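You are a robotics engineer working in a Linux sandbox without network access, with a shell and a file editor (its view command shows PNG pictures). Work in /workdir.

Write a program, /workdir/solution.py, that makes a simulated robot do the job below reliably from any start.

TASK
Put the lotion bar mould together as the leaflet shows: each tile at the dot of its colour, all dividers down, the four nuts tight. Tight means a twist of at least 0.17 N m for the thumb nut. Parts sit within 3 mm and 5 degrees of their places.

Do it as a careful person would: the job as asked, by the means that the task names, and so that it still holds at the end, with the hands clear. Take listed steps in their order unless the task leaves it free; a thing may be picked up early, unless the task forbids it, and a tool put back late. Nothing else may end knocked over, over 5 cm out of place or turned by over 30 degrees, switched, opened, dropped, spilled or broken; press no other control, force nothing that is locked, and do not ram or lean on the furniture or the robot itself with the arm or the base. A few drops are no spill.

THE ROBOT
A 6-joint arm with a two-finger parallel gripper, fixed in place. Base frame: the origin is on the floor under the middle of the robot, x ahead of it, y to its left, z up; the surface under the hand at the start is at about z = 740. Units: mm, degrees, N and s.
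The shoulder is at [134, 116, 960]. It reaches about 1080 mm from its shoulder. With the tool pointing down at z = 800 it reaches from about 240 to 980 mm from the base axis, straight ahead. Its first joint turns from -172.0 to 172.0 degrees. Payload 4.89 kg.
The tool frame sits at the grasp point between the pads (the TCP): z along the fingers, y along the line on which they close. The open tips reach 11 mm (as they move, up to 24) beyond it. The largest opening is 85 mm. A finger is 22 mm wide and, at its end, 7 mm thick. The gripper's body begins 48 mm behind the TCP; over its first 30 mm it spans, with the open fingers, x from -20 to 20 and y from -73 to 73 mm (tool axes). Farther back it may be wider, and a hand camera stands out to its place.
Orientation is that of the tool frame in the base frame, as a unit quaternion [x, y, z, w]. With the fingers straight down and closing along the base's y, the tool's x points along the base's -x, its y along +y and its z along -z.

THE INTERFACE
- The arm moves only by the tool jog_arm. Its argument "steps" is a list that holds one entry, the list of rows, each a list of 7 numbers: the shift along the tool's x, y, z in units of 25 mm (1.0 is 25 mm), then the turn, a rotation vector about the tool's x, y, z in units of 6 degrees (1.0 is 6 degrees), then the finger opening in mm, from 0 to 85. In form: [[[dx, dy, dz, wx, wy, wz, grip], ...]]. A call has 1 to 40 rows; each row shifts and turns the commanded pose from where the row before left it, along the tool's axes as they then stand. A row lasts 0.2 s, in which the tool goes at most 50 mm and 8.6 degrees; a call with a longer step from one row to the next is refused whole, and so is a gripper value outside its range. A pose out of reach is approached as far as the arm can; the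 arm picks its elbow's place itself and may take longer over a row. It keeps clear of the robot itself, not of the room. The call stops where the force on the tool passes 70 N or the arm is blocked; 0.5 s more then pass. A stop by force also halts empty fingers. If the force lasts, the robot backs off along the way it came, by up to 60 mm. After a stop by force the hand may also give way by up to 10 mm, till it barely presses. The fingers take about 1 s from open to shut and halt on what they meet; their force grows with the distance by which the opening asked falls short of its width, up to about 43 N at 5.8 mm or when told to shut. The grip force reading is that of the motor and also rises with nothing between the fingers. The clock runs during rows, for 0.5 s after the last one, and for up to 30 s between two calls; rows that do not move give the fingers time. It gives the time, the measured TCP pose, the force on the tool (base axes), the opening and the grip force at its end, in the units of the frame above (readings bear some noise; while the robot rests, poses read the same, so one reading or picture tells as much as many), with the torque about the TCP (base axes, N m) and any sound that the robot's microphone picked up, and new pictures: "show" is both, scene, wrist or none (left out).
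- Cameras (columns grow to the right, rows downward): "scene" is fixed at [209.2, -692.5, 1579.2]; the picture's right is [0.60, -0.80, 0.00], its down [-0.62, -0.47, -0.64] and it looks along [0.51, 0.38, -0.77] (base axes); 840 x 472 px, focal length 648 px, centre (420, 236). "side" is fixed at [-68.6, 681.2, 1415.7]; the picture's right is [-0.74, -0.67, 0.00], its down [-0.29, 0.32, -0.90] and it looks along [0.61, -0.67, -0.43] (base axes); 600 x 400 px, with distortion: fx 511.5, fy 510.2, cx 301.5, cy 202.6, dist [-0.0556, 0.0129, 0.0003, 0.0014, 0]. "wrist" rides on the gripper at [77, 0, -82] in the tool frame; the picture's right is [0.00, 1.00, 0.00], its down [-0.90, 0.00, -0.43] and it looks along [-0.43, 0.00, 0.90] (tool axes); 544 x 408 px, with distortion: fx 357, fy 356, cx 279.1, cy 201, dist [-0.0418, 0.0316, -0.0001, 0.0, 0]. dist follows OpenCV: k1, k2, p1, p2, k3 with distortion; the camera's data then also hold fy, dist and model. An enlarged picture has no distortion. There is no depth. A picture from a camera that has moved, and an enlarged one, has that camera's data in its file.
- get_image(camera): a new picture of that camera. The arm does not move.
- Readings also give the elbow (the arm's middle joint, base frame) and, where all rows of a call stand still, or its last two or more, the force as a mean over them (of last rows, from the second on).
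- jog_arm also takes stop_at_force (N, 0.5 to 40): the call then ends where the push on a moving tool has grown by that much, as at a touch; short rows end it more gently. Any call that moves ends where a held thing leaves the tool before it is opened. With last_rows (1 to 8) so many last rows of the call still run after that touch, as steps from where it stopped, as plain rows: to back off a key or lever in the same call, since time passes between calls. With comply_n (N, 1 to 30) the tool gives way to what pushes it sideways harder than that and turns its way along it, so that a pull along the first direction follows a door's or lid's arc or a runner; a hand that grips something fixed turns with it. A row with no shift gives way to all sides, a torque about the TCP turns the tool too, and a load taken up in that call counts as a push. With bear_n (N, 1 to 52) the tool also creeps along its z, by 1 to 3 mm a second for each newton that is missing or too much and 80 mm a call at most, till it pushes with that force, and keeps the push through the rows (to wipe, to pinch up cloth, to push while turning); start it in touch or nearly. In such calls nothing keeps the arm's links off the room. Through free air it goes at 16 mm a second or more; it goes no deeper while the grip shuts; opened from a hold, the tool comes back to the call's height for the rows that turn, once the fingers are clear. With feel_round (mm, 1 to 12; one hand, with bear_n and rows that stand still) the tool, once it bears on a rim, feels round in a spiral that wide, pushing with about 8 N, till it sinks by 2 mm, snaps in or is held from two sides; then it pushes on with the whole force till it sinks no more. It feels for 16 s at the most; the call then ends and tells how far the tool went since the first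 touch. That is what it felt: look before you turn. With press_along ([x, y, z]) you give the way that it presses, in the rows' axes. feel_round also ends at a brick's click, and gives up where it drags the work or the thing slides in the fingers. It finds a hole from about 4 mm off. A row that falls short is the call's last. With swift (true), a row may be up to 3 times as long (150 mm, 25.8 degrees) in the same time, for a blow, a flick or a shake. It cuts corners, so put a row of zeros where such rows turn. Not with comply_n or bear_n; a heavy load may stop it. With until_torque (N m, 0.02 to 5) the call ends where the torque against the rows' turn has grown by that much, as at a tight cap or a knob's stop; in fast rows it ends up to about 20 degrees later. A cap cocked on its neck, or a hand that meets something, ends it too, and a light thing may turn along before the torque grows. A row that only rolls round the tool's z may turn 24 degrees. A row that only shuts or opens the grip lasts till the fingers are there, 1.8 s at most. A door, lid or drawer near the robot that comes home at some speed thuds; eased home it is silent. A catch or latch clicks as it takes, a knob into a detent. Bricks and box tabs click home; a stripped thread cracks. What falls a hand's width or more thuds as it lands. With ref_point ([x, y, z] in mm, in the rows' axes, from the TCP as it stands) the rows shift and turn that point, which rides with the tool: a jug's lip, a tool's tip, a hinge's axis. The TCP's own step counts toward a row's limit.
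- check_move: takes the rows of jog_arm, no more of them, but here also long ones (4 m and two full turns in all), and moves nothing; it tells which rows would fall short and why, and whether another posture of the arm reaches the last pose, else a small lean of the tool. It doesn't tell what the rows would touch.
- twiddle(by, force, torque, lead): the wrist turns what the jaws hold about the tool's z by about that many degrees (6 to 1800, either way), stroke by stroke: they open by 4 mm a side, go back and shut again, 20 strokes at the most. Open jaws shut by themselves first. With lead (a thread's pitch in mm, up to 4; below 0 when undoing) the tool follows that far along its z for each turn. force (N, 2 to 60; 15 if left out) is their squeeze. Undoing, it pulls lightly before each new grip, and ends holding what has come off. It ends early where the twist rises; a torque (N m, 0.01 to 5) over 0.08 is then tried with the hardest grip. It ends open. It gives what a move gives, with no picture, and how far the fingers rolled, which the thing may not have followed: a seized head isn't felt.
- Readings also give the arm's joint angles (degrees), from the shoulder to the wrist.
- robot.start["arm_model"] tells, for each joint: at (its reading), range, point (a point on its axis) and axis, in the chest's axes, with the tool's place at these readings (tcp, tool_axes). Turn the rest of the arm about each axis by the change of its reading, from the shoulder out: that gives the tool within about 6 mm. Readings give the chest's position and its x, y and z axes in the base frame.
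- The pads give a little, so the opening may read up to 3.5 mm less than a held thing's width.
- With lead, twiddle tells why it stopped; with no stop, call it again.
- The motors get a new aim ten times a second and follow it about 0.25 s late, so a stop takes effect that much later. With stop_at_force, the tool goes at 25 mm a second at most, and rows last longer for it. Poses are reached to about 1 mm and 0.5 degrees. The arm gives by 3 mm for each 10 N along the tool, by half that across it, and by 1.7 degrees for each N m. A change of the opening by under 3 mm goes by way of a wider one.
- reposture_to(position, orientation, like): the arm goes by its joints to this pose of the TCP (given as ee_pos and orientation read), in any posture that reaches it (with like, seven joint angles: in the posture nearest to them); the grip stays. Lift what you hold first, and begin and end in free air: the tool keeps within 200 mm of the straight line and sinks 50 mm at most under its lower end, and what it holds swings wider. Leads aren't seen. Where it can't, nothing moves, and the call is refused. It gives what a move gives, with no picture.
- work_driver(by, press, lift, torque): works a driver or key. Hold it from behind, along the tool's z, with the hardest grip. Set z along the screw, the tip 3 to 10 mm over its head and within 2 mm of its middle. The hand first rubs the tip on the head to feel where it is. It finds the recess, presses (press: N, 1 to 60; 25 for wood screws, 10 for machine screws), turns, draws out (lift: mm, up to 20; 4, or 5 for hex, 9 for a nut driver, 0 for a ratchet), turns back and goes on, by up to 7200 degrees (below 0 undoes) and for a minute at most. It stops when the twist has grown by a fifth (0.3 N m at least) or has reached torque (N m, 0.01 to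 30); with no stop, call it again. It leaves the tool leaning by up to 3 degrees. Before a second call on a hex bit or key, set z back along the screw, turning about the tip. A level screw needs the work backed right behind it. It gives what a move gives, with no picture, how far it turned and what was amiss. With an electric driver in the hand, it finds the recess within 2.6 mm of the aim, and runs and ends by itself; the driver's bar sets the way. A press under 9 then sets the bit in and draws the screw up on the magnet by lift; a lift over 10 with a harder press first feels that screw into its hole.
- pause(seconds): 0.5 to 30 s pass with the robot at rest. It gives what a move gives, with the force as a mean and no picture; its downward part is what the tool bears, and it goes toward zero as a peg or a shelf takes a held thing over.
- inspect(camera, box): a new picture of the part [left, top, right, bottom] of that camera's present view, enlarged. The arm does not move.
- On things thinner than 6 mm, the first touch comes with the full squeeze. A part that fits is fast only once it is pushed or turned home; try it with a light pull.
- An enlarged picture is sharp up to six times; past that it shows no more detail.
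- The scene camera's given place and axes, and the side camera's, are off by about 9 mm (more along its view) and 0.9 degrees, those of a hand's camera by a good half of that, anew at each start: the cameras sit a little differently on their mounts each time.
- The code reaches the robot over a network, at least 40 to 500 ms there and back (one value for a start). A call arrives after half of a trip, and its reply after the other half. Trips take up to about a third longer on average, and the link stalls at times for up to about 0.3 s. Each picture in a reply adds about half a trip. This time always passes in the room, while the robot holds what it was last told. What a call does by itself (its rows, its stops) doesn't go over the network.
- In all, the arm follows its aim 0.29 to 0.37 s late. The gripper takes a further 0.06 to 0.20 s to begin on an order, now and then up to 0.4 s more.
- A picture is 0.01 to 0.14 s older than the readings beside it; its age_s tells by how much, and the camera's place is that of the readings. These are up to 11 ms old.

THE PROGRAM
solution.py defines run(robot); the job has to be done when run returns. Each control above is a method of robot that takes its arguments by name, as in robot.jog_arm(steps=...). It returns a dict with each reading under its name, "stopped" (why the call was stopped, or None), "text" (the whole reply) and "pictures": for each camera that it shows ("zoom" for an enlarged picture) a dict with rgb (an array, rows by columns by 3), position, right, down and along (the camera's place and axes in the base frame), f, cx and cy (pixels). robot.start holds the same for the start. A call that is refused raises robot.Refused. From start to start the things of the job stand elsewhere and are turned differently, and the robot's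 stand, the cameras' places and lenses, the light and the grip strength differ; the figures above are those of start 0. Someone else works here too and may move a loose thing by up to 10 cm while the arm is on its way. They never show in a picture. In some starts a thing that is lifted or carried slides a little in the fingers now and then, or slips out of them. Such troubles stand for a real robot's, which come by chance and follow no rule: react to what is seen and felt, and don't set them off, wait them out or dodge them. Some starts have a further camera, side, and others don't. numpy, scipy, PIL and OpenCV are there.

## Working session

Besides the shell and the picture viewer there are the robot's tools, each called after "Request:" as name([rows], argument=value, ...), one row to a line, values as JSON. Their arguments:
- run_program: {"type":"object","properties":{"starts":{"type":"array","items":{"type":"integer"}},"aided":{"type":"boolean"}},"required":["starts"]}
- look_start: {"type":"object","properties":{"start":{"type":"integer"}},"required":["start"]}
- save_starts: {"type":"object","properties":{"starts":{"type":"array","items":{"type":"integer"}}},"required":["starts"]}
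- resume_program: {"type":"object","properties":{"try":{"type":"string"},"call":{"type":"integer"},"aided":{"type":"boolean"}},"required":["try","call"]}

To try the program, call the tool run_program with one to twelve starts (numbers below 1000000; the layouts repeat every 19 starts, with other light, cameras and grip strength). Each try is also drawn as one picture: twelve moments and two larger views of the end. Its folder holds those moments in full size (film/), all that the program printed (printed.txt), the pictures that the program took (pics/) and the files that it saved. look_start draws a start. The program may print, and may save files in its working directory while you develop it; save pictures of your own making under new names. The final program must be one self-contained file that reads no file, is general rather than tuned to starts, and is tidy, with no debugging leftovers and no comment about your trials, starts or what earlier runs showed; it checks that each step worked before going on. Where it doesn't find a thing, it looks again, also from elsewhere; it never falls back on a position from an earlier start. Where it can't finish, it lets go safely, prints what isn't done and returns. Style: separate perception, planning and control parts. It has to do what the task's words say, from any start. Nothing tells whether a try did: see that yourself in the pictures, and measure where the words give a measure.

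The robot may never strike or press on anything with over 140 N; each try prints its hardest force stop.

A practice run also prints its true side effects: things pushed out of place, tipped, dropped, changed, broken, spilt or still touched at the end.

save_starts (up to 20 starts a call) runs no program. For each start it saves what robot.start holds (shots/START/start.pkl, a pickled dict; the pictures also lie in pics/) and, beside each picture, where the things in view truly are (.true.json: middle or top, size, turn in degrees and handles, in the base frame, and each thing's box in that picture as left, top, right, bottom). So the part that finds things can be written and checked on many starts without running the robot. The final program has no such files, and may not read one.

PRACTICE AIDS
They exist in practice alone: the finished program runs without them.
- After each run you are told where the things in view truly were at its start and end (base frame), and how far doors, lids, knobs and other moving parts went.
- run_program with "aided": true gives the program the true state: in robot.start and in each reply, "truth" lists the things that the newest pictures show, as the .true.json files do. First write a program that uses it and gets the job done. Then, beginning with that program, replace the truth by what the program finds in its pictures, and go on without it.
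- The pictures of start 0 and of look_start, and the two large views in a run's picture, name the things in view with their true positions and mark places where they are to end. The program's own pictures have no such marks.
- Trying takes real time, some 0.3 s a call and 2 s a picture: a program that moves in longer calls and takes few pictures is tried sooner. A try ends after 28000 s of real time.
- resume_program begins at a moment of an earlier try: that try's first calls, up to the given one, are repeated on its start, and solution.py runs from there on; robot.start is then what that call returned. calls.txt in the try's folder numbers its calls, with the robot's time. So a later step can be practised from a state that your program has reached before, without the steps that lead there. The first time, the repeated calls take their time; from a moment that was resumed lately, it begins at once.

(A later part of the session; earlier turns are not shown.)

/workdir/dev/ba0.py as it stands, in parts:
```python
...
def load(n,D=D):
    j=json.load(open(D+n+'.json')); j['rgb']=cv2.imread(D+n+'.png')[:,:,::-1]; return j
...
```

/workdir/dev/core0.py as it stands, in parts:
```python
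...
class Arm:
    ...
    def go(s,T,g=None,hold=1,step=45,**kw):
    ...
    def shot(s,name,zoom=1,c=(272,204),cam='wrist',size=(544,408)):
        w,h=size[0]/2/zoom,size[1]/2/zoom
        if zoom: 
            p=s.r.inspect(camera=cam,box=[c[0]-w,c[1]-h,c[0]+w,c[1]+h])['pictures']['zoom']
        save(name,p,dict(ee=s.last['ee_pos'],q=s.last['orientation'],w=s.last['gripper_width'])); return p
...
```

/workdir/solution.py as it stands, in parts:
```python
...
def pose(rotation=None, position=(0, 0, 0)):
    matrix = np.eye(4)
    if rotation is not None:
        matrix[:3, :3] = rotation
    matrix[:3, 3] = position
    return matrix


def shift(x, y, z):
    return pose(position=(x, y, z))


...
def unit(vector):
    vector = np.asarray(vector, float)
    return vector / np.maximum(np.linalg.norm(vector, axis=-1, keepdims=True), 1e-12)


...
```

View /tmp/m1.png

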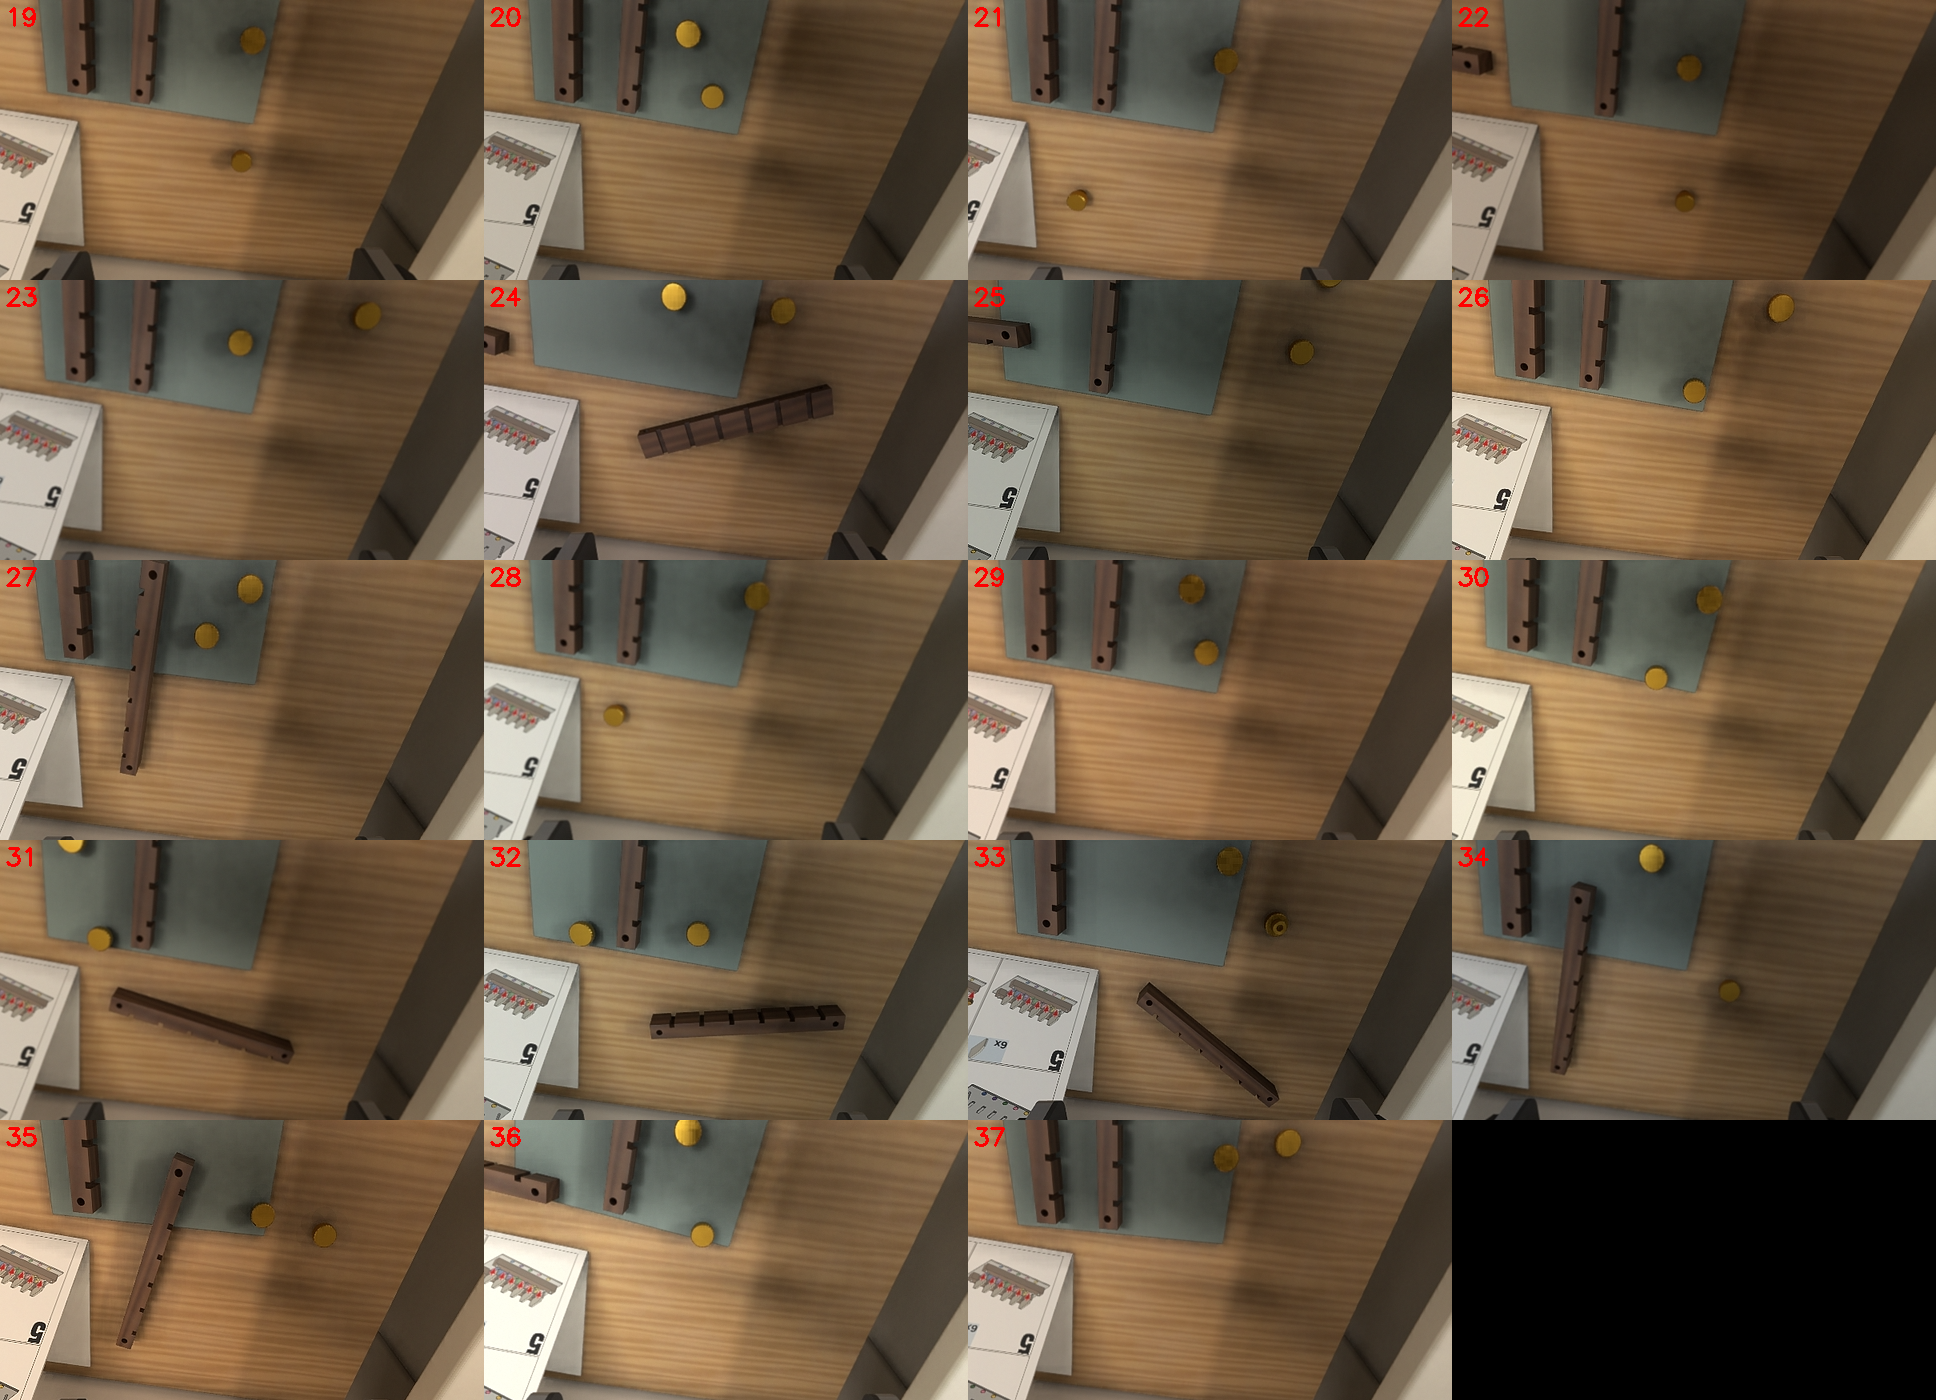

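```bash
cd /workdir && ls -R dev | head -50 && cat dev/src/*.py && cat dev/lib.py dev/t_cal.py
```

```text
dev:
ba0.py
cal.pkl
core0.py
ex_common.py
lib.py
meas0.py
src
t_cal.py
t_col.py

dev/src:
a_geometry.py
b_models.py
c1_view.py
"""Assemble the lotion bar mould in the leaflet's order: tiles, walls, dividers, nuts.

Units are mm, degrees and N. A pose is a 4 x 4 matrix, in the robot's base frame unless named otherwise.
"""
import itertools
from dataclasses import dataclass, field

import cv2
import numpy as np
from scipy import ndimage
from scipy.optimize import least_squares, linear_sum_assignment
from scipy.spatial.transform import Rotation

# ======================================================================================================
# Geometry
# ======================================================================================================

X, Y, Z = np.eye(3)


class Trouble(Exception):
    """A step did not work out."""


def pose(rotation=None, position=(0, 0, 0)):
    matrix = np.eye(4)
    if rotation is not None:
        matrix[:3, :3] = rotation
    matrix[:3, 3] = position
    return matrix


def shift(x, y, z):
    return pose(position=(x, y, z))


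def turn(axis, degrees):
    return pose(cv2.Rodrigues(np.radians(degrees) * np.asarray(axis, float))[0])


def twist(vector):
    """The pose of a shift (mm) followed by a rotation vector (degrees)."""
    return pose(cv2.Rodrigues(np.radians(vector[3:6]))[0], vector[:3])


def inverse(matrix):
    return pose(matrix[:3, :3].T, -matrix[:3, :3].T @ matrix[:3, 3])


def apply(matrix, points):
    return np.asarray(points, float) @ matrix[:3, :3].T + matrix[:3, 3]


def unit(vector):
    vector = np.asarray(vector, float)
    return vector / np.maximum(np.linalg.norm(vector, axis=-1, keepdims=True), 1e-12)


def rotation_vector(matrix):
    return Rotation.from_matrix(matrix[:3, :3]).as_rotvec(degrees=True)


def difference(first, second):
    """Distance and angle between two poses."""
    step = inverse(first) @ second
    return np.linalg.norm(step[:3, 3]), np.linalg.norm(rotation_vector(step))


def between(first, second, share):
    rotation = first[:3, :3] @ turn(rotation_vector(inverse(first) @ second), share)[:3, :3]
    return pose(rotation, first[:3, 3] + share * (second[:3, 3] - first[:3, 3]))


def angle(first, second):
    return np.degrees(np.arccos(np.clip(unit(first) @ unit(second), -1, 1)))


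def wrap(degrees):
    return (degrees + 180) % 360 - 180


def heading(vector):
    return np.degrees(np.arctan2(vector[1], vector[0]))


def swing(source, goal):
    """The least rotation that takes one direction to another."""
    axis = np.cross(source, goal)
    if np.linalg.norm(axis) < 1e-6:
        axis = np.cross(source, np.eye(3)[np.argmin(np.abs(source))])
    return turn(unit(axis), angle(source, goal))


def downward(yaw, pitch=0.0):
    """Tool orientation: fingers down, camera toward the robot at yaw 0; positive pitch draws the tips back."""
    return turn(Z, yaw) @ turn(Y, 180 + pitch)


# ======================================================================================================
# Models: the hand, the mould and its parts
# ======================================================================================================

TABLE_HEIGHT = 740.0
CAMERA = pose(Rotation.from_matrix(np.array([[0, 1, 0], [-0.9032, 0, -0.4293], [-0.4293, 0, 0.9032]]).T).as_matrix(),
              (77, 0, -82))

# The mould's frame lies in the middle of the plate's top, with x across the plate, away from the dots.
PLATE = np.array([136.0, 250.0, 8.0])
PITCH = 37.0
DOT_RADIUS = 6.5
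DOTS = np.array([[-59.0, PITCH * k, 0] for k in range(-2, 3)])
HUES = {'yellow': 47, 'green': 115, 'blue': 216, 'purple': 270, 'pink': 343}


# ======================================================================================================
# Perception
# ======================================================================================================

class View:
    """An undistorted picture of the hand camera. `mount` is the camera's true pose on the tool."""

    def __init__(self, picture, mount=CAMERA, white=(1, 1, 1), opening=85.0):
        axes = np.column_stack([picture['right'], picture['down'], picture['along']])
        self.tool = pose(Rotation.from_matrix(axes).as_matrix(), picture['position']) @ inverse(CAMERA)
        self.focal = picture['f']
        self.centre = np.array([picture['cx'], picture['cy']]) - 0.5
        self.raw = np.asarray(picture['rgb'], np.float32) / 255
        self.size = np.array(self.raw.shape[1::-1])
        self.opening = opening
        self.adjust(mount, white)

    def adjust(self, mount, white):
        self.camera = self.tool @ mount
        self.eye = self.camera[:3, 3]
        self.rgb = cv2.GaussianBlur(self.raw, (0, 0), 0.7) / np.float32(white)
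        self.hue, self.saturation, self.value = cv2.split(cv2.cvtColor(self.rgb, cv2.COLOR_RGB2HSV))

    def project(self, points, camera=None):
        local = apply(inverse(self.camera if camera is None else camera), points)
        return local[..., :2] / np.maximum(local[..., 2:], 1.0) * self.focal + self.centre

    def rays(self, pixels):
        flat = (np.asarray(pixels, float) - self.centre) / self.focal
        return np.concatenate([flat, np.ones(flat.shape[:-1] + (1,))], -1) @ self.camera[:3, :3].T

    def on_level(self, pixels, height):
        rays = self.rays(pixels)
        return self.eye + rays * (height - self.eye[2]) / np.minimum(rays[..., 2:], -1e-3)

    def scale(self, point):
        """Pixels per mm at a point."""
        return self.focal / max(apply(inverse(self.camera), point)[2], 1.0)

    def contains(self, pixels, border=2):
        return np.all((pixels >= border) & (pixels <= self.size - 1 - border), -1)

    def sample(self, image, pixels):
        grid = np.asarray(pixels, np.float32).reshape(-1, pixels.shape[-2], 2)
        values = cv2.remap(image, grid, None, cv2.INTER_LINEAR, borderMode=cv2.BORDER_REPLICATE)
        return values.reshape(pixels.shape[:-1] + image.shape[2:])

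    def mask(self, colour):
        """Pixels that have one of the tiles' colours."""
        off = np.abs(wrap(self.hue - HUES[colour]))
        if colour == 'yellow':
            return (wrap(self.hue - 38) > 0) & (off < 20) & (self.saturation > 0.42) & (self.value > 0.12)
        if colour == 'green':
            return (off < 28) & (self.saturation > 0.27) & (self.value > 0.07)
        return (off < 22) & (self.saturation > 0.2) & (self.value > 0.09)


def blobs(mask, least):
    """The pixel coordinates of each connected region with at least so many pixels."""
    labels, _ = ndimage.label(mask)
    for number, box in enumerate(ndimage.find_objects(labels), 1):
        rows, columns = np.nonzero(labels[box] == number)
        if len(rows) >= least:
            yield np.column_stack([columns + box[1].start, rows + box[0].start])


def find_dots(view, level):
    """Colour, pixel and place of every round spot that is as large as a dot of the mould."""
    spots = []
    for colour in HUES:
        for pixels in blobs(ndimage.binary_opening(view.mask(colour), iterations=1), 12):
            points = view.on_level(pixels, level)
            radii = 2 * np.sqrt(np.linalg.eigvalsh(np.cov(points[:, :2].T)))
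            if radii[0] > 0.65 * DOT_RADIUS and radii[1] < 1.3 * DOT_RADIUS and view.contains(pixels).all():
                spots.append((colour, pixels.mean(0), points.mean(0)))
    return spots


def find_mould(view, level):
    """The mould's rough pose and its dots' colours, from five spots in an even row; None if not in view."""
    spots = find_dots(view, level)
    places = np.array([spot[2] for spot in spots])
    for first, last in itertools.permutations(places, 2):
        if abs(np.linalg.norm(last - first) / (4 * PITCH) - 1) > 0.08:
            continue
        gaps = np.linalg.norm(np.linspace(first, last, 5)[:, None] - places, axis=2)
        colours = [spots[gap.argmin()][0] if gap.min() < 4 else None for gap in gaps]
        unseen = sorted(set(HUES) - set(colours))
        if len(unseen) > 1 or len(unseen) != colours.count(None):
            continue
        colours = [colour or unseen[0] for colour in colours]
        frame = shift(*(first + last) / 2) @ turn(Z, heading(last - first) - 90) @ shift(*-DOTS[2])
        inside, outside = (view.sample(view.saturation, view.project(apply(frame, DOTS + [offset, 0, 0])))
                           for offset in (22, -22))
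        if np.median(inside) < np.median(outside):
            return frame, colours
    return None


def white_of(view, mould):
    """The camera's colour cast, read off the bare metal plate."""
    grid = np.array([[x, y, 0] for x in range(-45, 60, 8) for y in range(-90, 91, 12)])
    pixels = view.project(apply(mould, grid))
    colours = view.sample(view.raw, pixels[view.contains(pixels)])
    colours = colours[colours.max(1) < max(0.97, np.percentile(colours.max(1), 20) + 1e-3)]
    colours = colours[colours.sum(1) >= np.median(colours.sum(1))]
    return np.median(colours / colours.mean(1, keepdims=True), 0)


def dot_pixels(view, mould, colours):
    """The middle of each dot to a fraction of a pixel, by its index, from the rim where its colour fades."""
    found = {}
    spots = find_dots(view, mould[2, 3])
    spokes = np.linspace(0, 2 * np.pi, 40, endpoint=False)
    spokes = np.column_stack([np.cos(spokes), np.sin(spokes), 0 * spokes])
    radii = np.linspace(DOT_RADIUS - 2, DOT_RADIUS + 1.6, 37)
    chroma = view.rgb - view.rgb.mean(2, keepdims=True)
    for index, (colour, expected) in enumerate(zip(colours, apply(mould, DOTS))):
        near = [place for name, _, place in spots if name == colour and np.linalg.norm(place - expected) < 30]
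        if not near:
            continue
        middle = near[0]
        for _ in range(2):
            profiles = view.sample(chroma, view.project(middle + spokes[:, None] * radii[:, None]))
            slope = -np.gradient(profiles @ unit(profiles[:, :5].mean((0, 1))), axis=1)
            weight = np.maximum(slope - 0.5 * slope.max(1, keepdims=True), 0) + 1e-9
            rim = weight @ radii / weight.sum(1)
            circle = least_squares(lambda c: spokes[:, :2] @ c[:2] + c[2] - rim, [0, 0, DOT_RADIUS],
                                   loss='soft_l1', f_scale=0.1).x
            middle = middle + [circle[0], circle[1], 0]
        found[index] = view.project(middle)
    return found


def calibrate(views, mould, colours):
    """Fit the camera's mount and the mould's pose to the dots. Returns both and the misfit in mm."""
    sightings = [(view, dot_pixels(view, mould, colours)) for view in views]
    sightings = [(view, list(dots), np.array(list(dots.values()))) for view, dots in sightings if len(dots) >= 3]
    if len(sightings) < 5:
        raise Trouble('the dots were seen too seldom to calibrate the hand camera')

    def poses(values):
        return CAMERA @ twist(values[:6]), mould @ shift(*values[6:9]) @ turn(Z, values[9])

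    def misfit(values):
        mount, frame = poses(values)
        dots = apply(frame, DOTS)
        return np.concatenate([(view.project(dots[indices], view.tool @ mount) - pixels).ravel() / view.scale(dots[2])
                               for view, indices, pixels in sightings])

    fit = least_squares(misfit, least_squares(misfit, np.zeros(10)).x, loss='soft_l1', f_scale=0.15)
    return *poses(fit.x), np.sqrt(np.mean(fit.fun ** 2))
import glob, json, os, sys, pickle
_src=''.join(open(f).read() for f in sorted(glob.glob('/workdir/dev/src/*.py')))
open('/tmp/lib_src.py','w').write(_src)
exec(compile(_src,'/tmp/lib_src.py','exec'))
np.set_printoptions(precision=2,suppress=True,linewidth=170)
def pic(path):
    j=json.load(open(path+'.json')); j['rgb']=cv2.imread(path+'.png')[:,:,::-1].copy(); return j
SURVEYS=sorted(glob.glob('/workdir/runs/00[67]_start*/'),key=lambda d:int(d.split('start')[1][:-1]))
from lib import *
out={}
for D in SURVEYS:
    v=View(pic(D+'o0')); f=find_mould(v,748)
    if f is None: print(D,'none',[(s[0],s[2].round()) for s in find_dots(v,748)]); continue
    w=white_of(v,f[0]); vs=[View(pic(D+f'c{i}'),white=w) for i in range(6)]
    mount,m,e=calibrate(vs,*f)
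    tr=[t for t in json.load(open(D+'truth.json')) if t['name']=='mould base']
    S=[(v,dot_pixels(v,f[0],f[1])) for v in vs]
    def mis(x,mode):
        r=[]
        for v,d in S:
            P=apply(m@shift(*x[6:9])@turn(Z,x[9]),DOTS*[1,1+x[10]*(mode&1),1])[list(d)]
            r.append(((v.project(P,v.tool@mount@twist(x[:6]))-v.centre)*(1+x[11]*(mode>>1))+v.centre-np.array(list(d.values()))).ravel()/v.scale(P[0]))
        return np.concatenate(r+[x[10:]*1e-3])
    a=least_squares(mis,np.zeros(12),args=(1,)); b=least_squares(mis,np.zeros(12),args=(3,))
    M=inverse(CAMERA)@mount
    print(D[-3:-1],[len(d) for _,d in S],w,M[:3,3],m[:3,3]-(tr[0]['centre'] if tr else 0)*np.array([1,1,0]),'%.2f e%.3f'%(heading(m[:3,0]),e),'pitch %.2f e%.3f | pitch %.2f f %.4f e%.3f'%(37*(1+a.x[10]),a.fun.std(),37*(1+b.x[10]),b.x[11],b.fun.std()))
    out[D]=(mount,m,w,f[1])
pickle.dump(out,open('cal.pkl','wb'))
```

```bash
cd /workdir && cat dev/core0.py dev/ex_common.py && cat solution.py | tail -60
```

```text
CAMERA = pose(np.array([[0, 1, 0], [-0.9032, 0, -0.4293], [-0.4293, 0, 0.9032]]).T, (77, 0, -82))
CAMERA[:3, :3] = Rotation.from_matrix(CAMERA[:3, :3]).as_matrix()
import json
class Kinematics:
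    def __init__(self, start):
        model = start['arm_model']
        chest = pose(np.array(start['chest axes']).T, start['chest position'])
        self.used = [i for i, axis in enumerate(model['axis']) if np.linalg.norm(axis) > 0.5]
        self.points = apply(chest, np.array(model['point'])[self.used])
        self.axes = unit(np.array(model['axis'])[self.used]) @ chest[:3, :3].T
        self.home = np.array(model['at'])[self.used]
        self.limits = np.array(model['range'])[self.used]
        self.tool = chest @ pose(Rotation.from_matrix(np.array(model['tool_axes']).T).as_matrix(), model['tcp'])
class Arm:
    def __init__(s,robot):
        s.r=robot; s.take(robot.start); s.g=85
    def take(s,r):
        s.last=r; s.T=pose(Rotation.from_quat(r['orientation']).as_matrix(),r['ee_pos'])
    def go(s,T,g=None,hold=1,step=45,**kw):
        if g is not None: s.g=g
        d,a=difference(s.T,T); n=int(max(1,np.ceil(d/step),np.ceil(a/8)))
        P=[between(s.T,T,k/n) for k in range(n+1)]+[T]*hold
        rows=[]
        for A,B in zip(P,P[1:]):
            D=inverse(A)@B; rows.append([*map(float,D[:3,3]/25),*map(float,rotation_vector(D)/6),float(s.g)])
        for k in range(0,len(rows),40):
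            r=s.r.jog_arm(steps=[rows[k:k+40]],**kw)
            if r['stopped']: print('STOP',r['stopped']); break
        s.take(r)
        e=difference(s.T,T)
        log('go',np.round(T[:3,3],1),'->',r['ee_pos'],np.round(e,1),'F',r['wrist_force'],r['moment'],'w',r['gripper_width'],r['finger_force'],'t',r['time_s'], r['text'][-200:] if e[0]>4 else '')
        return r
    def shot(s,name,zoom=1,c=(272,204),cam='wrist',size=(544,408)):
        w,h=size[0]/2/zoom,size[1]/2/zoom
        if zoom: 
            p=s.r.inspect(camera=cam,box=[c[0]-w,c[1]-h,c[0]+w,c[1]+h])['pictures']['zoom']
        save(name,p,dict(ee=s.last['ee_pos'],q=s.last['orientation'],w=s.last['gripper_width'])); return p
def save(name,pic,extra=None):
    cv2.imwrite(name+'.png',pic['rgb'][:,:,::-1])
    d={k:(v.tolist() if hasattr(v,'tolist') else v) for k,v in pic.items() if k!='rgb'}
    if extra: d.update(extra)
    json.dump(d,open(name+'.json','w'))
def look(target,dist,yaw,pitch):
    T=downward(yaw,pitch); C=T@CAMERA
    return shift(*(np.array(target,float)-dist*C[:3,2]-C[:3,3]))@T
def log(*a):
    with open('log.txt','a') as f: print(*a,file=f)
import numpy as np, cv2, pickle, json
from scipy.spatial.transform import Rotation as Rot
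def down(yaw=0.0, pitch=0.0):
    # yaw about base z; pitch about tool y
    return Rot.from_euler('z',yaw,degrees=True)*Rot.from_quat([0,1,0,0])*Rot.from_euler('y',pitch,degrees=True)
class Arm:
    def __init__(s,robot):
        s.r=robot; s.last=robot.start
        s.p=np.array(s.last['ee_pos'],float); s.R=Rot.from_quat(s.last['orientation']); s.g=float(s.last['gripper_width'])
        s.g=min(s.g,85)
    def rows(s,p,R,g,step=45,ang=8):
        d=np.array(p,float)-s.p; rv=(s.R.inv()*R).as_rotvec(degrees=True)
        n=int(max(1,np.ceil(np.linalg.norm(d)/step),np.ceil(np.linalg.norm(rv)/ang)))
        out=[]
        for i in range(n):
            Ri=s.R*Rot.from_rotvec(rv*i/n,degrees=True)
            out.append([*map(float,Ri.inv().apply(d/n)/25),*map(float,rv/n/6),float(g)])
        return out
    def go(s,p=None,R=None,g=None,step=45,ang=8,hold=0,**kw):
        p=s.p if p is None else np.array(p,float); R=s.R if R is None else R; g=s.g if g is None else g
        rows=s.rows(p,R,g,step,ang)+[[0,0,0,0,0,0,float(g)]]*hold
        for k in range(0,len(rows),40):
            s.last=s.r.jog_arm(steps=[rows[k:k+40]],**kw)
            if s.last['stopped']: break
        s.g=g
        if s.last['stopped'] or np.linalg.norm(p-s.last['ee_pos'])>4:
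            print(s.last['text'][:300]) if not s.last['stopped'] else 0
            print('STOP',s.last['stopped']); s.p=np.array(s.last['ee_pos'],float); s.R=Rot.from_quat(s.last['orientation'])
        else: s.p=p; s.R=R
        l=s.last
        print('go',np.round(p,1),'->',l['ee_pos'],l['orientation'],'F',l['wrist_force'],'M',l['moment'],'w',l['gripper_width'],l['finger_force'],'t',l['time_s'])
        return s.last
def save(name,pic,extra=None):
    cv2.imwrite(name+'.png',pic['rgb'][:,:,::-1])
    d={k:(v.tolist() if hasattr(v,'tolist') else v) for k,v in pic.items() if k!='rgb'}
    if extra: d.update(extra)
    json.dump(d,open(name+'.json','w'))
CAM=np.array([77,0,-82.]); CAMR=np.array([[0,1,0],[-0.9032,0,-0.4293],[-0.4293,0,0.9032]])
def look_pose(target,dist,yaw,pitch):
    R=down(yaw,pitch); c=np.array(target,float)-dist*R.apply(CAMR[2])
    return c-R.apply(CAM),R
def shot(a,name,zoom=None,c=(272,204)):
    if zoom:
        w,h=272/zoom,204/zoom
        r=a.r.inspect(camera='wrist',box=[c[0]-w,c[1]-h,c[0]+w,c[1]+h]); p=r['pictures']['zoom']
    else:
        r=a.r.get_image(camera='wrist'); p=r['pictures']['wrist']
    save(name,p,dict(ee=r.get('ee_pos',a.last['ee_pos']),q=r.get('orientation',a.last['orientation']),keys=list(r.keys())))
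    return p
import json
class Kinematics:
    def __init__(self, start):
        model = start['arm_model']
        chest = pose(np.array(start['chest axes']).T, start['chest position'])
        self.used = [i for i, axis in enumerate(model['axis']) if np.linalg.norm(axis) > 0.5]
        self.points = apply(chest, np.array(model['point'])[self.used])
        self.axes = unit(np.array(model['axis'])[self.used]) @ chest[:3, :3].T
        self.home = np.array(model['at'])[self.used]
        self.limits = np.array(model['range'])[self.used]
        self.tool = chest @ pose(Rotation.from_matrix(np.array(model['tool_axes']).T).as_matrix(), model['tcp'])
class Arm:
    def __init__(s,robot):
        s.r=robot; s.take(robot.start); s.g=85
    def take(s,r):
        s.last=r; s.T=pose(Rotation.from_quat(r['orientation']).as_matrix(),r['ee_pos'])
    def go(s,T,g=None,hold=1,step=45,**kw):
        if g is not None: s.g=g
        d,a=difference(s.T,T); n=int(max(1,np.ceil(d/step),np.ceil(a/8)))
        P=[between(s.T,T,k/n) for k in range(n+1)]+[T]*hold
        rows=[]
        for A,B in zip(P,P[1:]):
            D=inverse(A)@B; rows.append([*map(float,D[:3,3]/25),*map(float,rotation_vector(D)/6),float(s.g)])
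        for k in range(0,len(rows),40):
            r=s.r.jog_arm(steps=[rows[k:k+40]],**kw)
            if r['stopped']: print('STOP',r['stopped']); break
        s.take(r)
        e=difference(s.T,T)
        log('go',np.round(T[:3,3],1),'->',r['ee_pos'],np.round(e,1),'F',r['wrist_force'],r['moment'],'w',r['gripper_width'],r['finger_force'],'t',r['time_s'], r['text'][-200:] if e[0]>4 else '')
        return r
    def shot(s,name,zoom=1,c=(272,204),cam='wrist',size=(544,408)):
        w,h=size[0]/2/zoom,size[1]/2/zoom
        if zoom: 
            p=s.r.inspect(camera=cam,box=[c[0]-w,c[1]-h,c[0]+w,c[1]+h])['pictures']['zoom']
        save(name,p,dict(ee=s.last['ee_pos'],q=s.last['orientation'],w=s.last['gripper_width'])); return p
def save(name,pic,extra=None):
    cv2.imwrite(name+'.png',pic['rgb'][:,:,::-1])
    d={k:(v.tolist() if hasattr(v,'tolist') else v) for k,v in pic.items() if k!='rgb'}
    if extra: d.update(extra)
    json.dump(d,open(name+'.json','w'))
def look(target,dist,yaw,pitch):
    T=downward(yaw,pitch); C=T@CAMERA
    return shift(*(np.array(target,float)-dist*C[:3,2]-C[:3,3]))@T
def log(*a):
    with open('log.txt','a') as f: print(*a,file=f)
def run(robot):
    a=Arm(robot)
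    a.go(shift(0,0,1130-a.T[2,3])@a.T)
    a.go(shift(520,-200,1130)@downward(0,10)); a.shot('o0')
    B=None
    for r in (robot.start,a.r.get_image(camera='wrist'),a.r.get_image(camera='scene')):
        for t in r.get('truth',[]):
            if t['name']=='mould base': B=np.array([t['centre'][0],t['centre'][1],740.])
    json.dump(robot.start.get('truth'),open('truth.json','w'))
    T=B+[-59,0,7]
    for i,(d,y,p,z) in enumerate([(330,0,10,2.5),(240,0,30,1.8),(300,75,15,1.8),(240,0,-25,1.8),(300,-75,15,1.8),(250,-40,-15,1.8)]):
        a.go(look(T,d,y,p)); a.shot(f'c{i}',z)
    a.go(shift(0,0,1050-a.T[2,3])@a.T)
    for i,(x,y,yaw,p) in enumerate([(170,-370,-20,-15),(-130,-370,0,15),(-130,0,0,15),(170,0,0,-5),(-130,380,0,15),(240,380,10,-5)]):
        a.go(look(B+[x+40,y,0],480,yaw,p)); a.shot(f'v{i}')
```

View /workdir/start0/pics/000_scene.png

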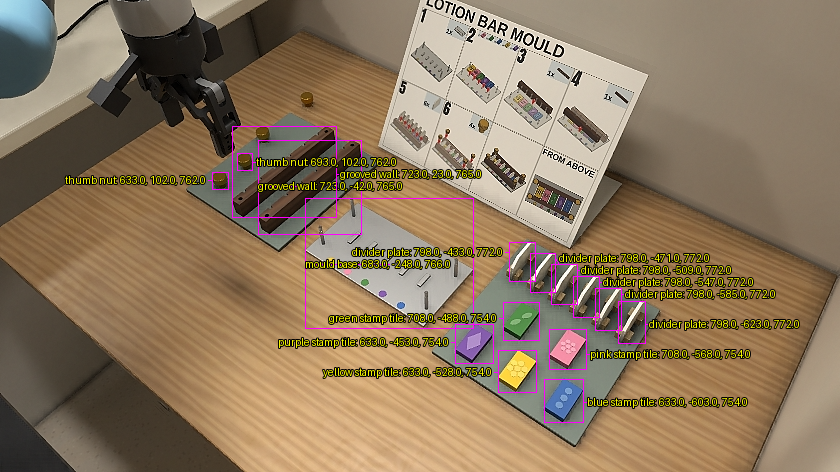

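```bash
cd /workdir && ls runs/004_start14 runs/005_start0 | tr '\n' ' '; cat > dev/mont.py <<'E'
import sys,cv2,numpy as np
def mont(files,out,cols=3,w=544):
    ims=[]
    for f in files:
        im=cv2.imread(f) if isinstance(f,str) else f
        if im is None: continue
        im=cv2.resize(im,(w,int(w*0.75)),interpolation=cv2.INTER_AREA)
        if isinstance(f,str): cv2.putText(im,f.split('/')[-1][:-4],(4,14),0,0.5,(0,255,255),1)
        ims.append(im)
    while len(ims)%cols: ims.append(np.zeros_like(ims[0]))
    cv2.imwrite(out,np.vstack([np.hstack(ims[i:i+cols]) for i in range(0,len(ims),cols)]))
if __name__=='__main__':
    mont(sys.argv[4:],sys.argv[1],int(sys.argv[2]),int(sys.argv[3]))
E
python dev/mont.py /tmp/m1.png 3 500 runs/006_start19/v?.png
python dev/mont.py /tmp/m2.png 4 400 runs/005_start0/{stud,rib,div,tile,wall,nut}*.png; python -c "
import pickle;s=pickle.load(open('shots/0/start.pkl','rb'));print(s.keys());print(s['arm_model']);print(s['text'][:600])"
```

```text
runs/004_start14: c0.json c0.png c1.json c1.png c2.json c2.png c3.json c3.png c4.json c4.png c5.json c5.png c6.json c6.png c7.json c7.png calls.txt div.json div.png div2.json div2.png far.json far.png film film.png nut.json nut.png pics printed.txt rib.json rib.png rib2.json rib2.png rib3.json rib3.png side.json side.png solution.py stud.json stud.png tile.json tile.png tile2.json tile2.png wall.json wall.png wall2.json wall2.png  runs/005_start0: c0.json c0.png c1.json c1.png c2.json c2.png c3.json c3.png c4.json c4.png c5.json c5.png c6.json c6.png c7.json c7.png calls.txt div.json div.png div2.json div2.png div3.json div3.png far.json far.png far2.json far2.png far3.json far3.png film film.png nut.json nut.png nut2.json nut2.png pics printed.txt s0.json s0.png s1.json s1.png s10.json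 s10.png s11.json s11.png s12.json s12.png s13.json s13.png s14.json s14.png s15.json s15.png s2.json s2.png s3.json s3.png s4.json s4.png s5.json s5.png s6.json s6.png s7.json s7.png s8.json s8.png s9.json s9.png solution.py tile.json tile.png tile2.json tile2.png tile3.json tile3.png wall.json wall.png wall2.json wall2.png wall3.json wall3.png dict_keys(['stopped', 'text', 'time_s', 'ee_pos', 'orientation', 'wrist_force', 'moment', 'gripper_width', 'finger_force', 'joint angles', 'elbow', 'chest position', 'chest axes', 'pictures', 'arm_model'])
{'at': [-32.54, -6.19, 0.0, 104.23, 98.04, 90.0, -32.54], 'range': [[-170.0, 170.0], [-95.0, 112.0], [0.0, 0.0], [2.0, 164.0], [-66.0, 273.0], [-170.0, 170.0], [-175.0, 175.0]], 'point': [[60.0, 0.0, 0.0], [134.2, 116.3, 0.0], [134.2, 116.3, 0.0], [25.1, 30.6, 422.5], [352.3, -178.2, 367.7], [420.7, -71.2, 367.7], [505.0, -125.0, 267.7]], 'axis': [[0.0, 0.0, 1.0], [0.5379, 0.843, 0.0], [0.0, 0.0, 0.0], [0.5379, 0.843, 0.0], [-0.5379, -0.843, 0.0], [-0.843, 0.5379, -0.0001], [0.0001, 0.0, -1.0]], 'slides': [False, False, False, False, False, False, False], 'tcp': [505.0, -125.0, 125.7], 'tool_axes': [[-1.0, 0.0, -0.0001], [0.0, 1.0, 0.0], [0.0001, 0.0, -1.0]]}
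time_s: 0.0
ee_pos: [504.8, -125.2, 1085.7]
orientation: [0.0, 1.0, 0.0, 0.0]
wrist_force: [0.0, 0.3, 0.2]
moment: [0.01, -0.01, 0.0]
gripper_width: 85.0
finger_force: 0.1
joint angles: [-32.5, -6.2, 0.0, 104.2, 98.0, 90.0, -32.5]
elbow: [26.3, 32.3, 1383.2]
chest position: [0.1, -0.0, 960.0]
chest axes: [[1.0, 0.0, 0.0], [0.0, 1.0, 0.0], [0.0, 0.0, 1.0]][ WARN:0@0.017] global loadsave.cpp:275 findDecoder imread_('runs/005_start0/stud*.png'): can't open/read file: check file path/integrity
[ WARN:0@0.017] global loadsave.cpp:275 findDecoder imread_('runs/005_start0/rib*.png'): can't open/read file: check file path/integrity
```

View /tmp/m1.png

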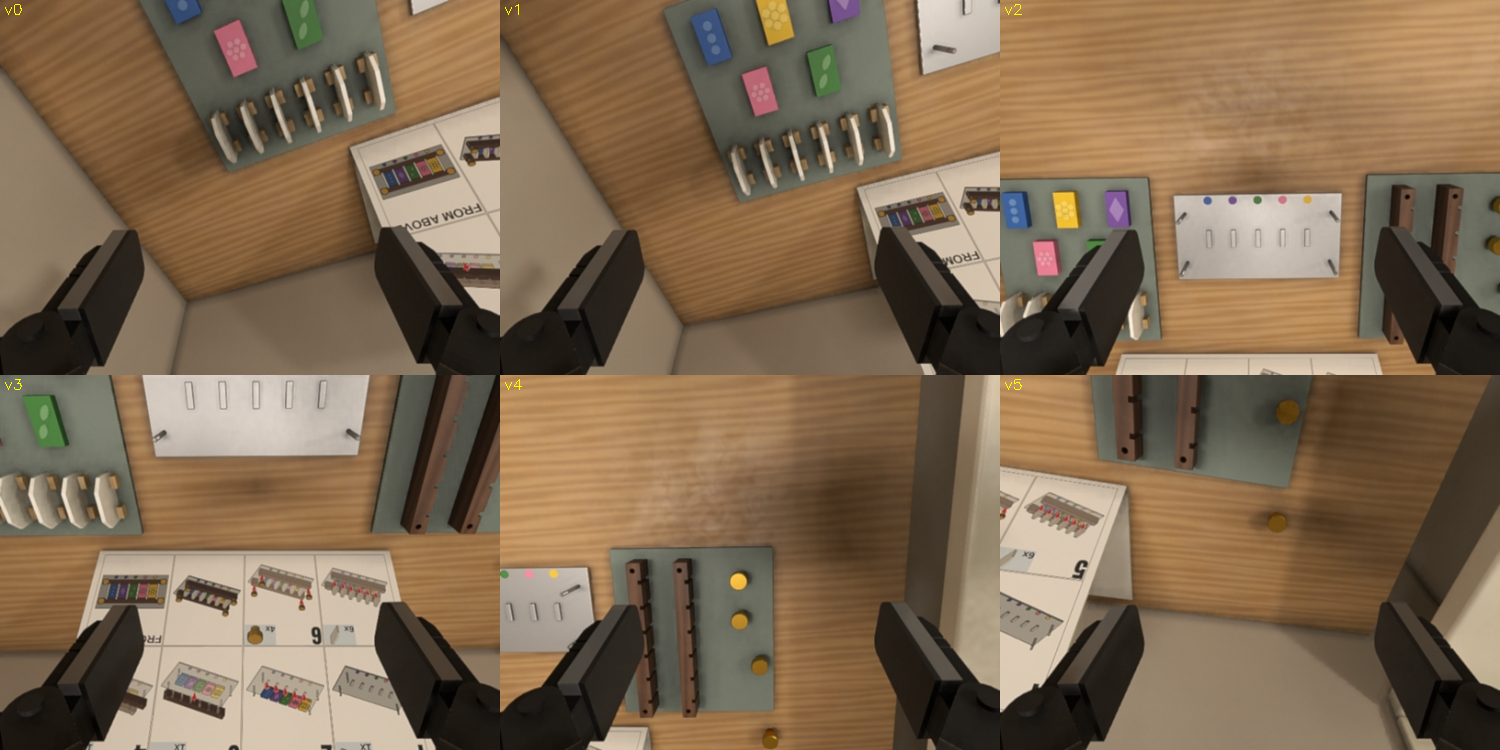

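View /tmp/m2.png

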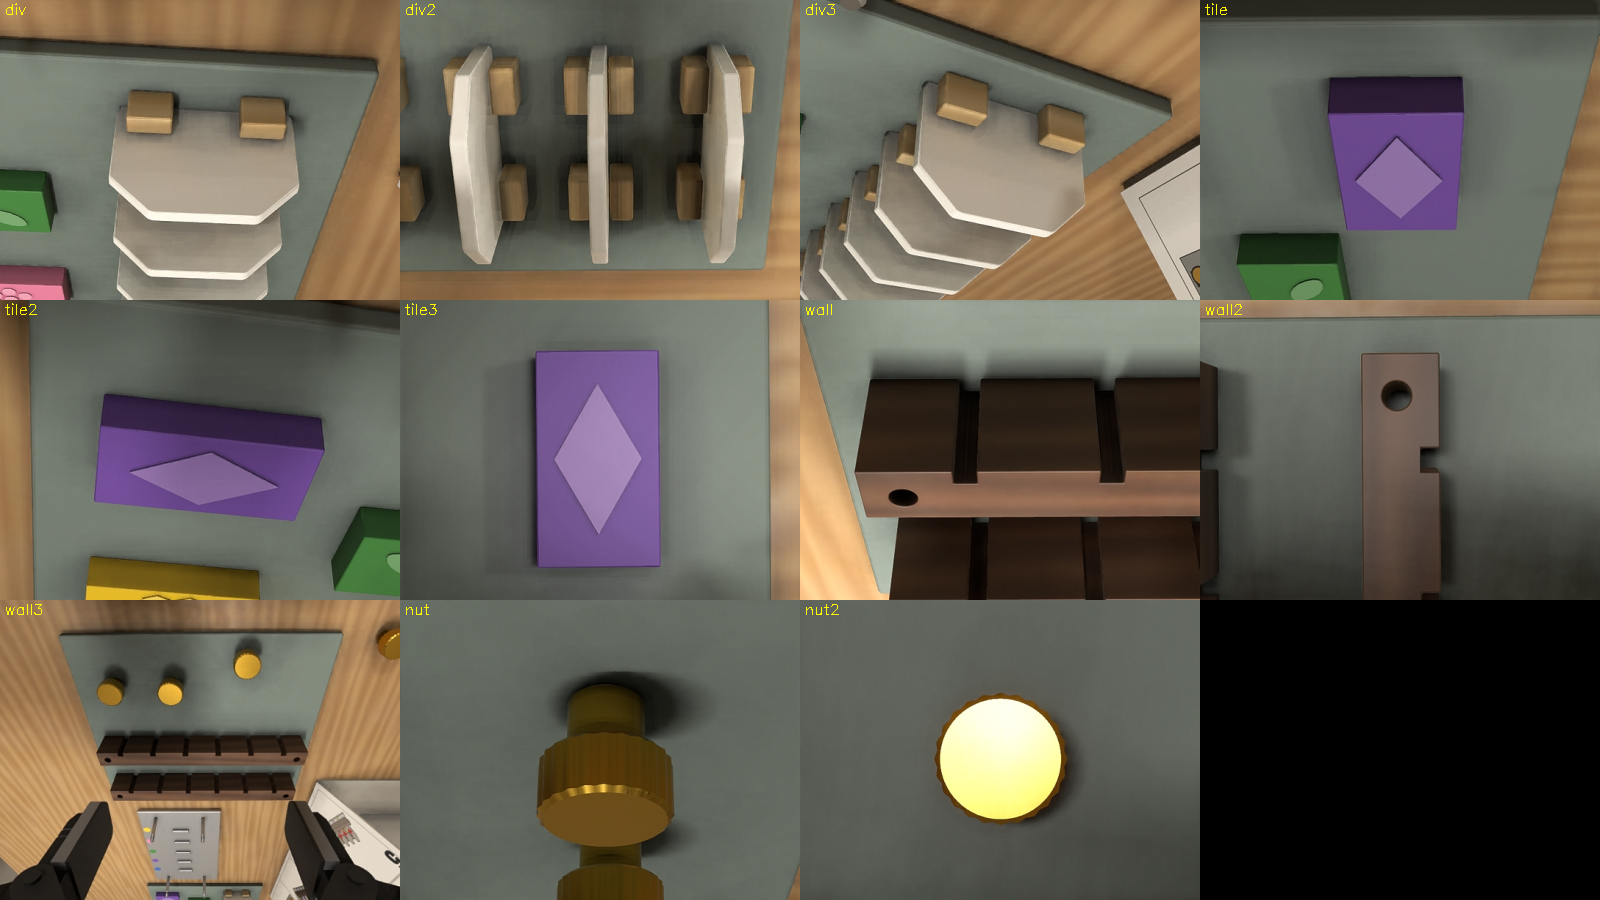

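```bash
cd /workdir && cat > dev/x_run.py <<'E'
def run(robot):
    a=Arm(robot)
    sc=robot.start['pictures']['scene']
    r_,d_,al=[np.array(sc[k]) for k in ('right','down','along')]
    P=np.array(sc['position'])+al*620+r_*70
    def R(z,x): 
        z=unit(z); x=unit(x-z*(x@z)); return np.column_stack([x,np.cross(z,x),z])
    a.go(shift(0,0,40)@a.T)
    T=pose(R(r_,-d_),P)
    for nm,T in (('xz',pose(R(r_,-d_),P)),('yz',pose(R(r_,-al),P))):
        a.go(T,85)
        a.shot(nm,1.5,(360,236),'scene',(840,472)); a.shot(nm+'z',4,(460,236),'scene',(840,472))
    for g in (70,54,40,25,20,5,0):
        a.go(T,g,hold=6); a.shot(f'yz{g}',4,(460,236),'scene',(840,472)); a.shot(f'w{g}')
    a.go(T,85,hold=6); a.shot('w85')
    a.go(shift(*(r_*120))@T); a.shot('arm',1,(420,236),'scene',(840,472))
E
cat dev/src/*.py dev/core0.py dev/x_run.py > solution.py
```

```text
(no output)
```

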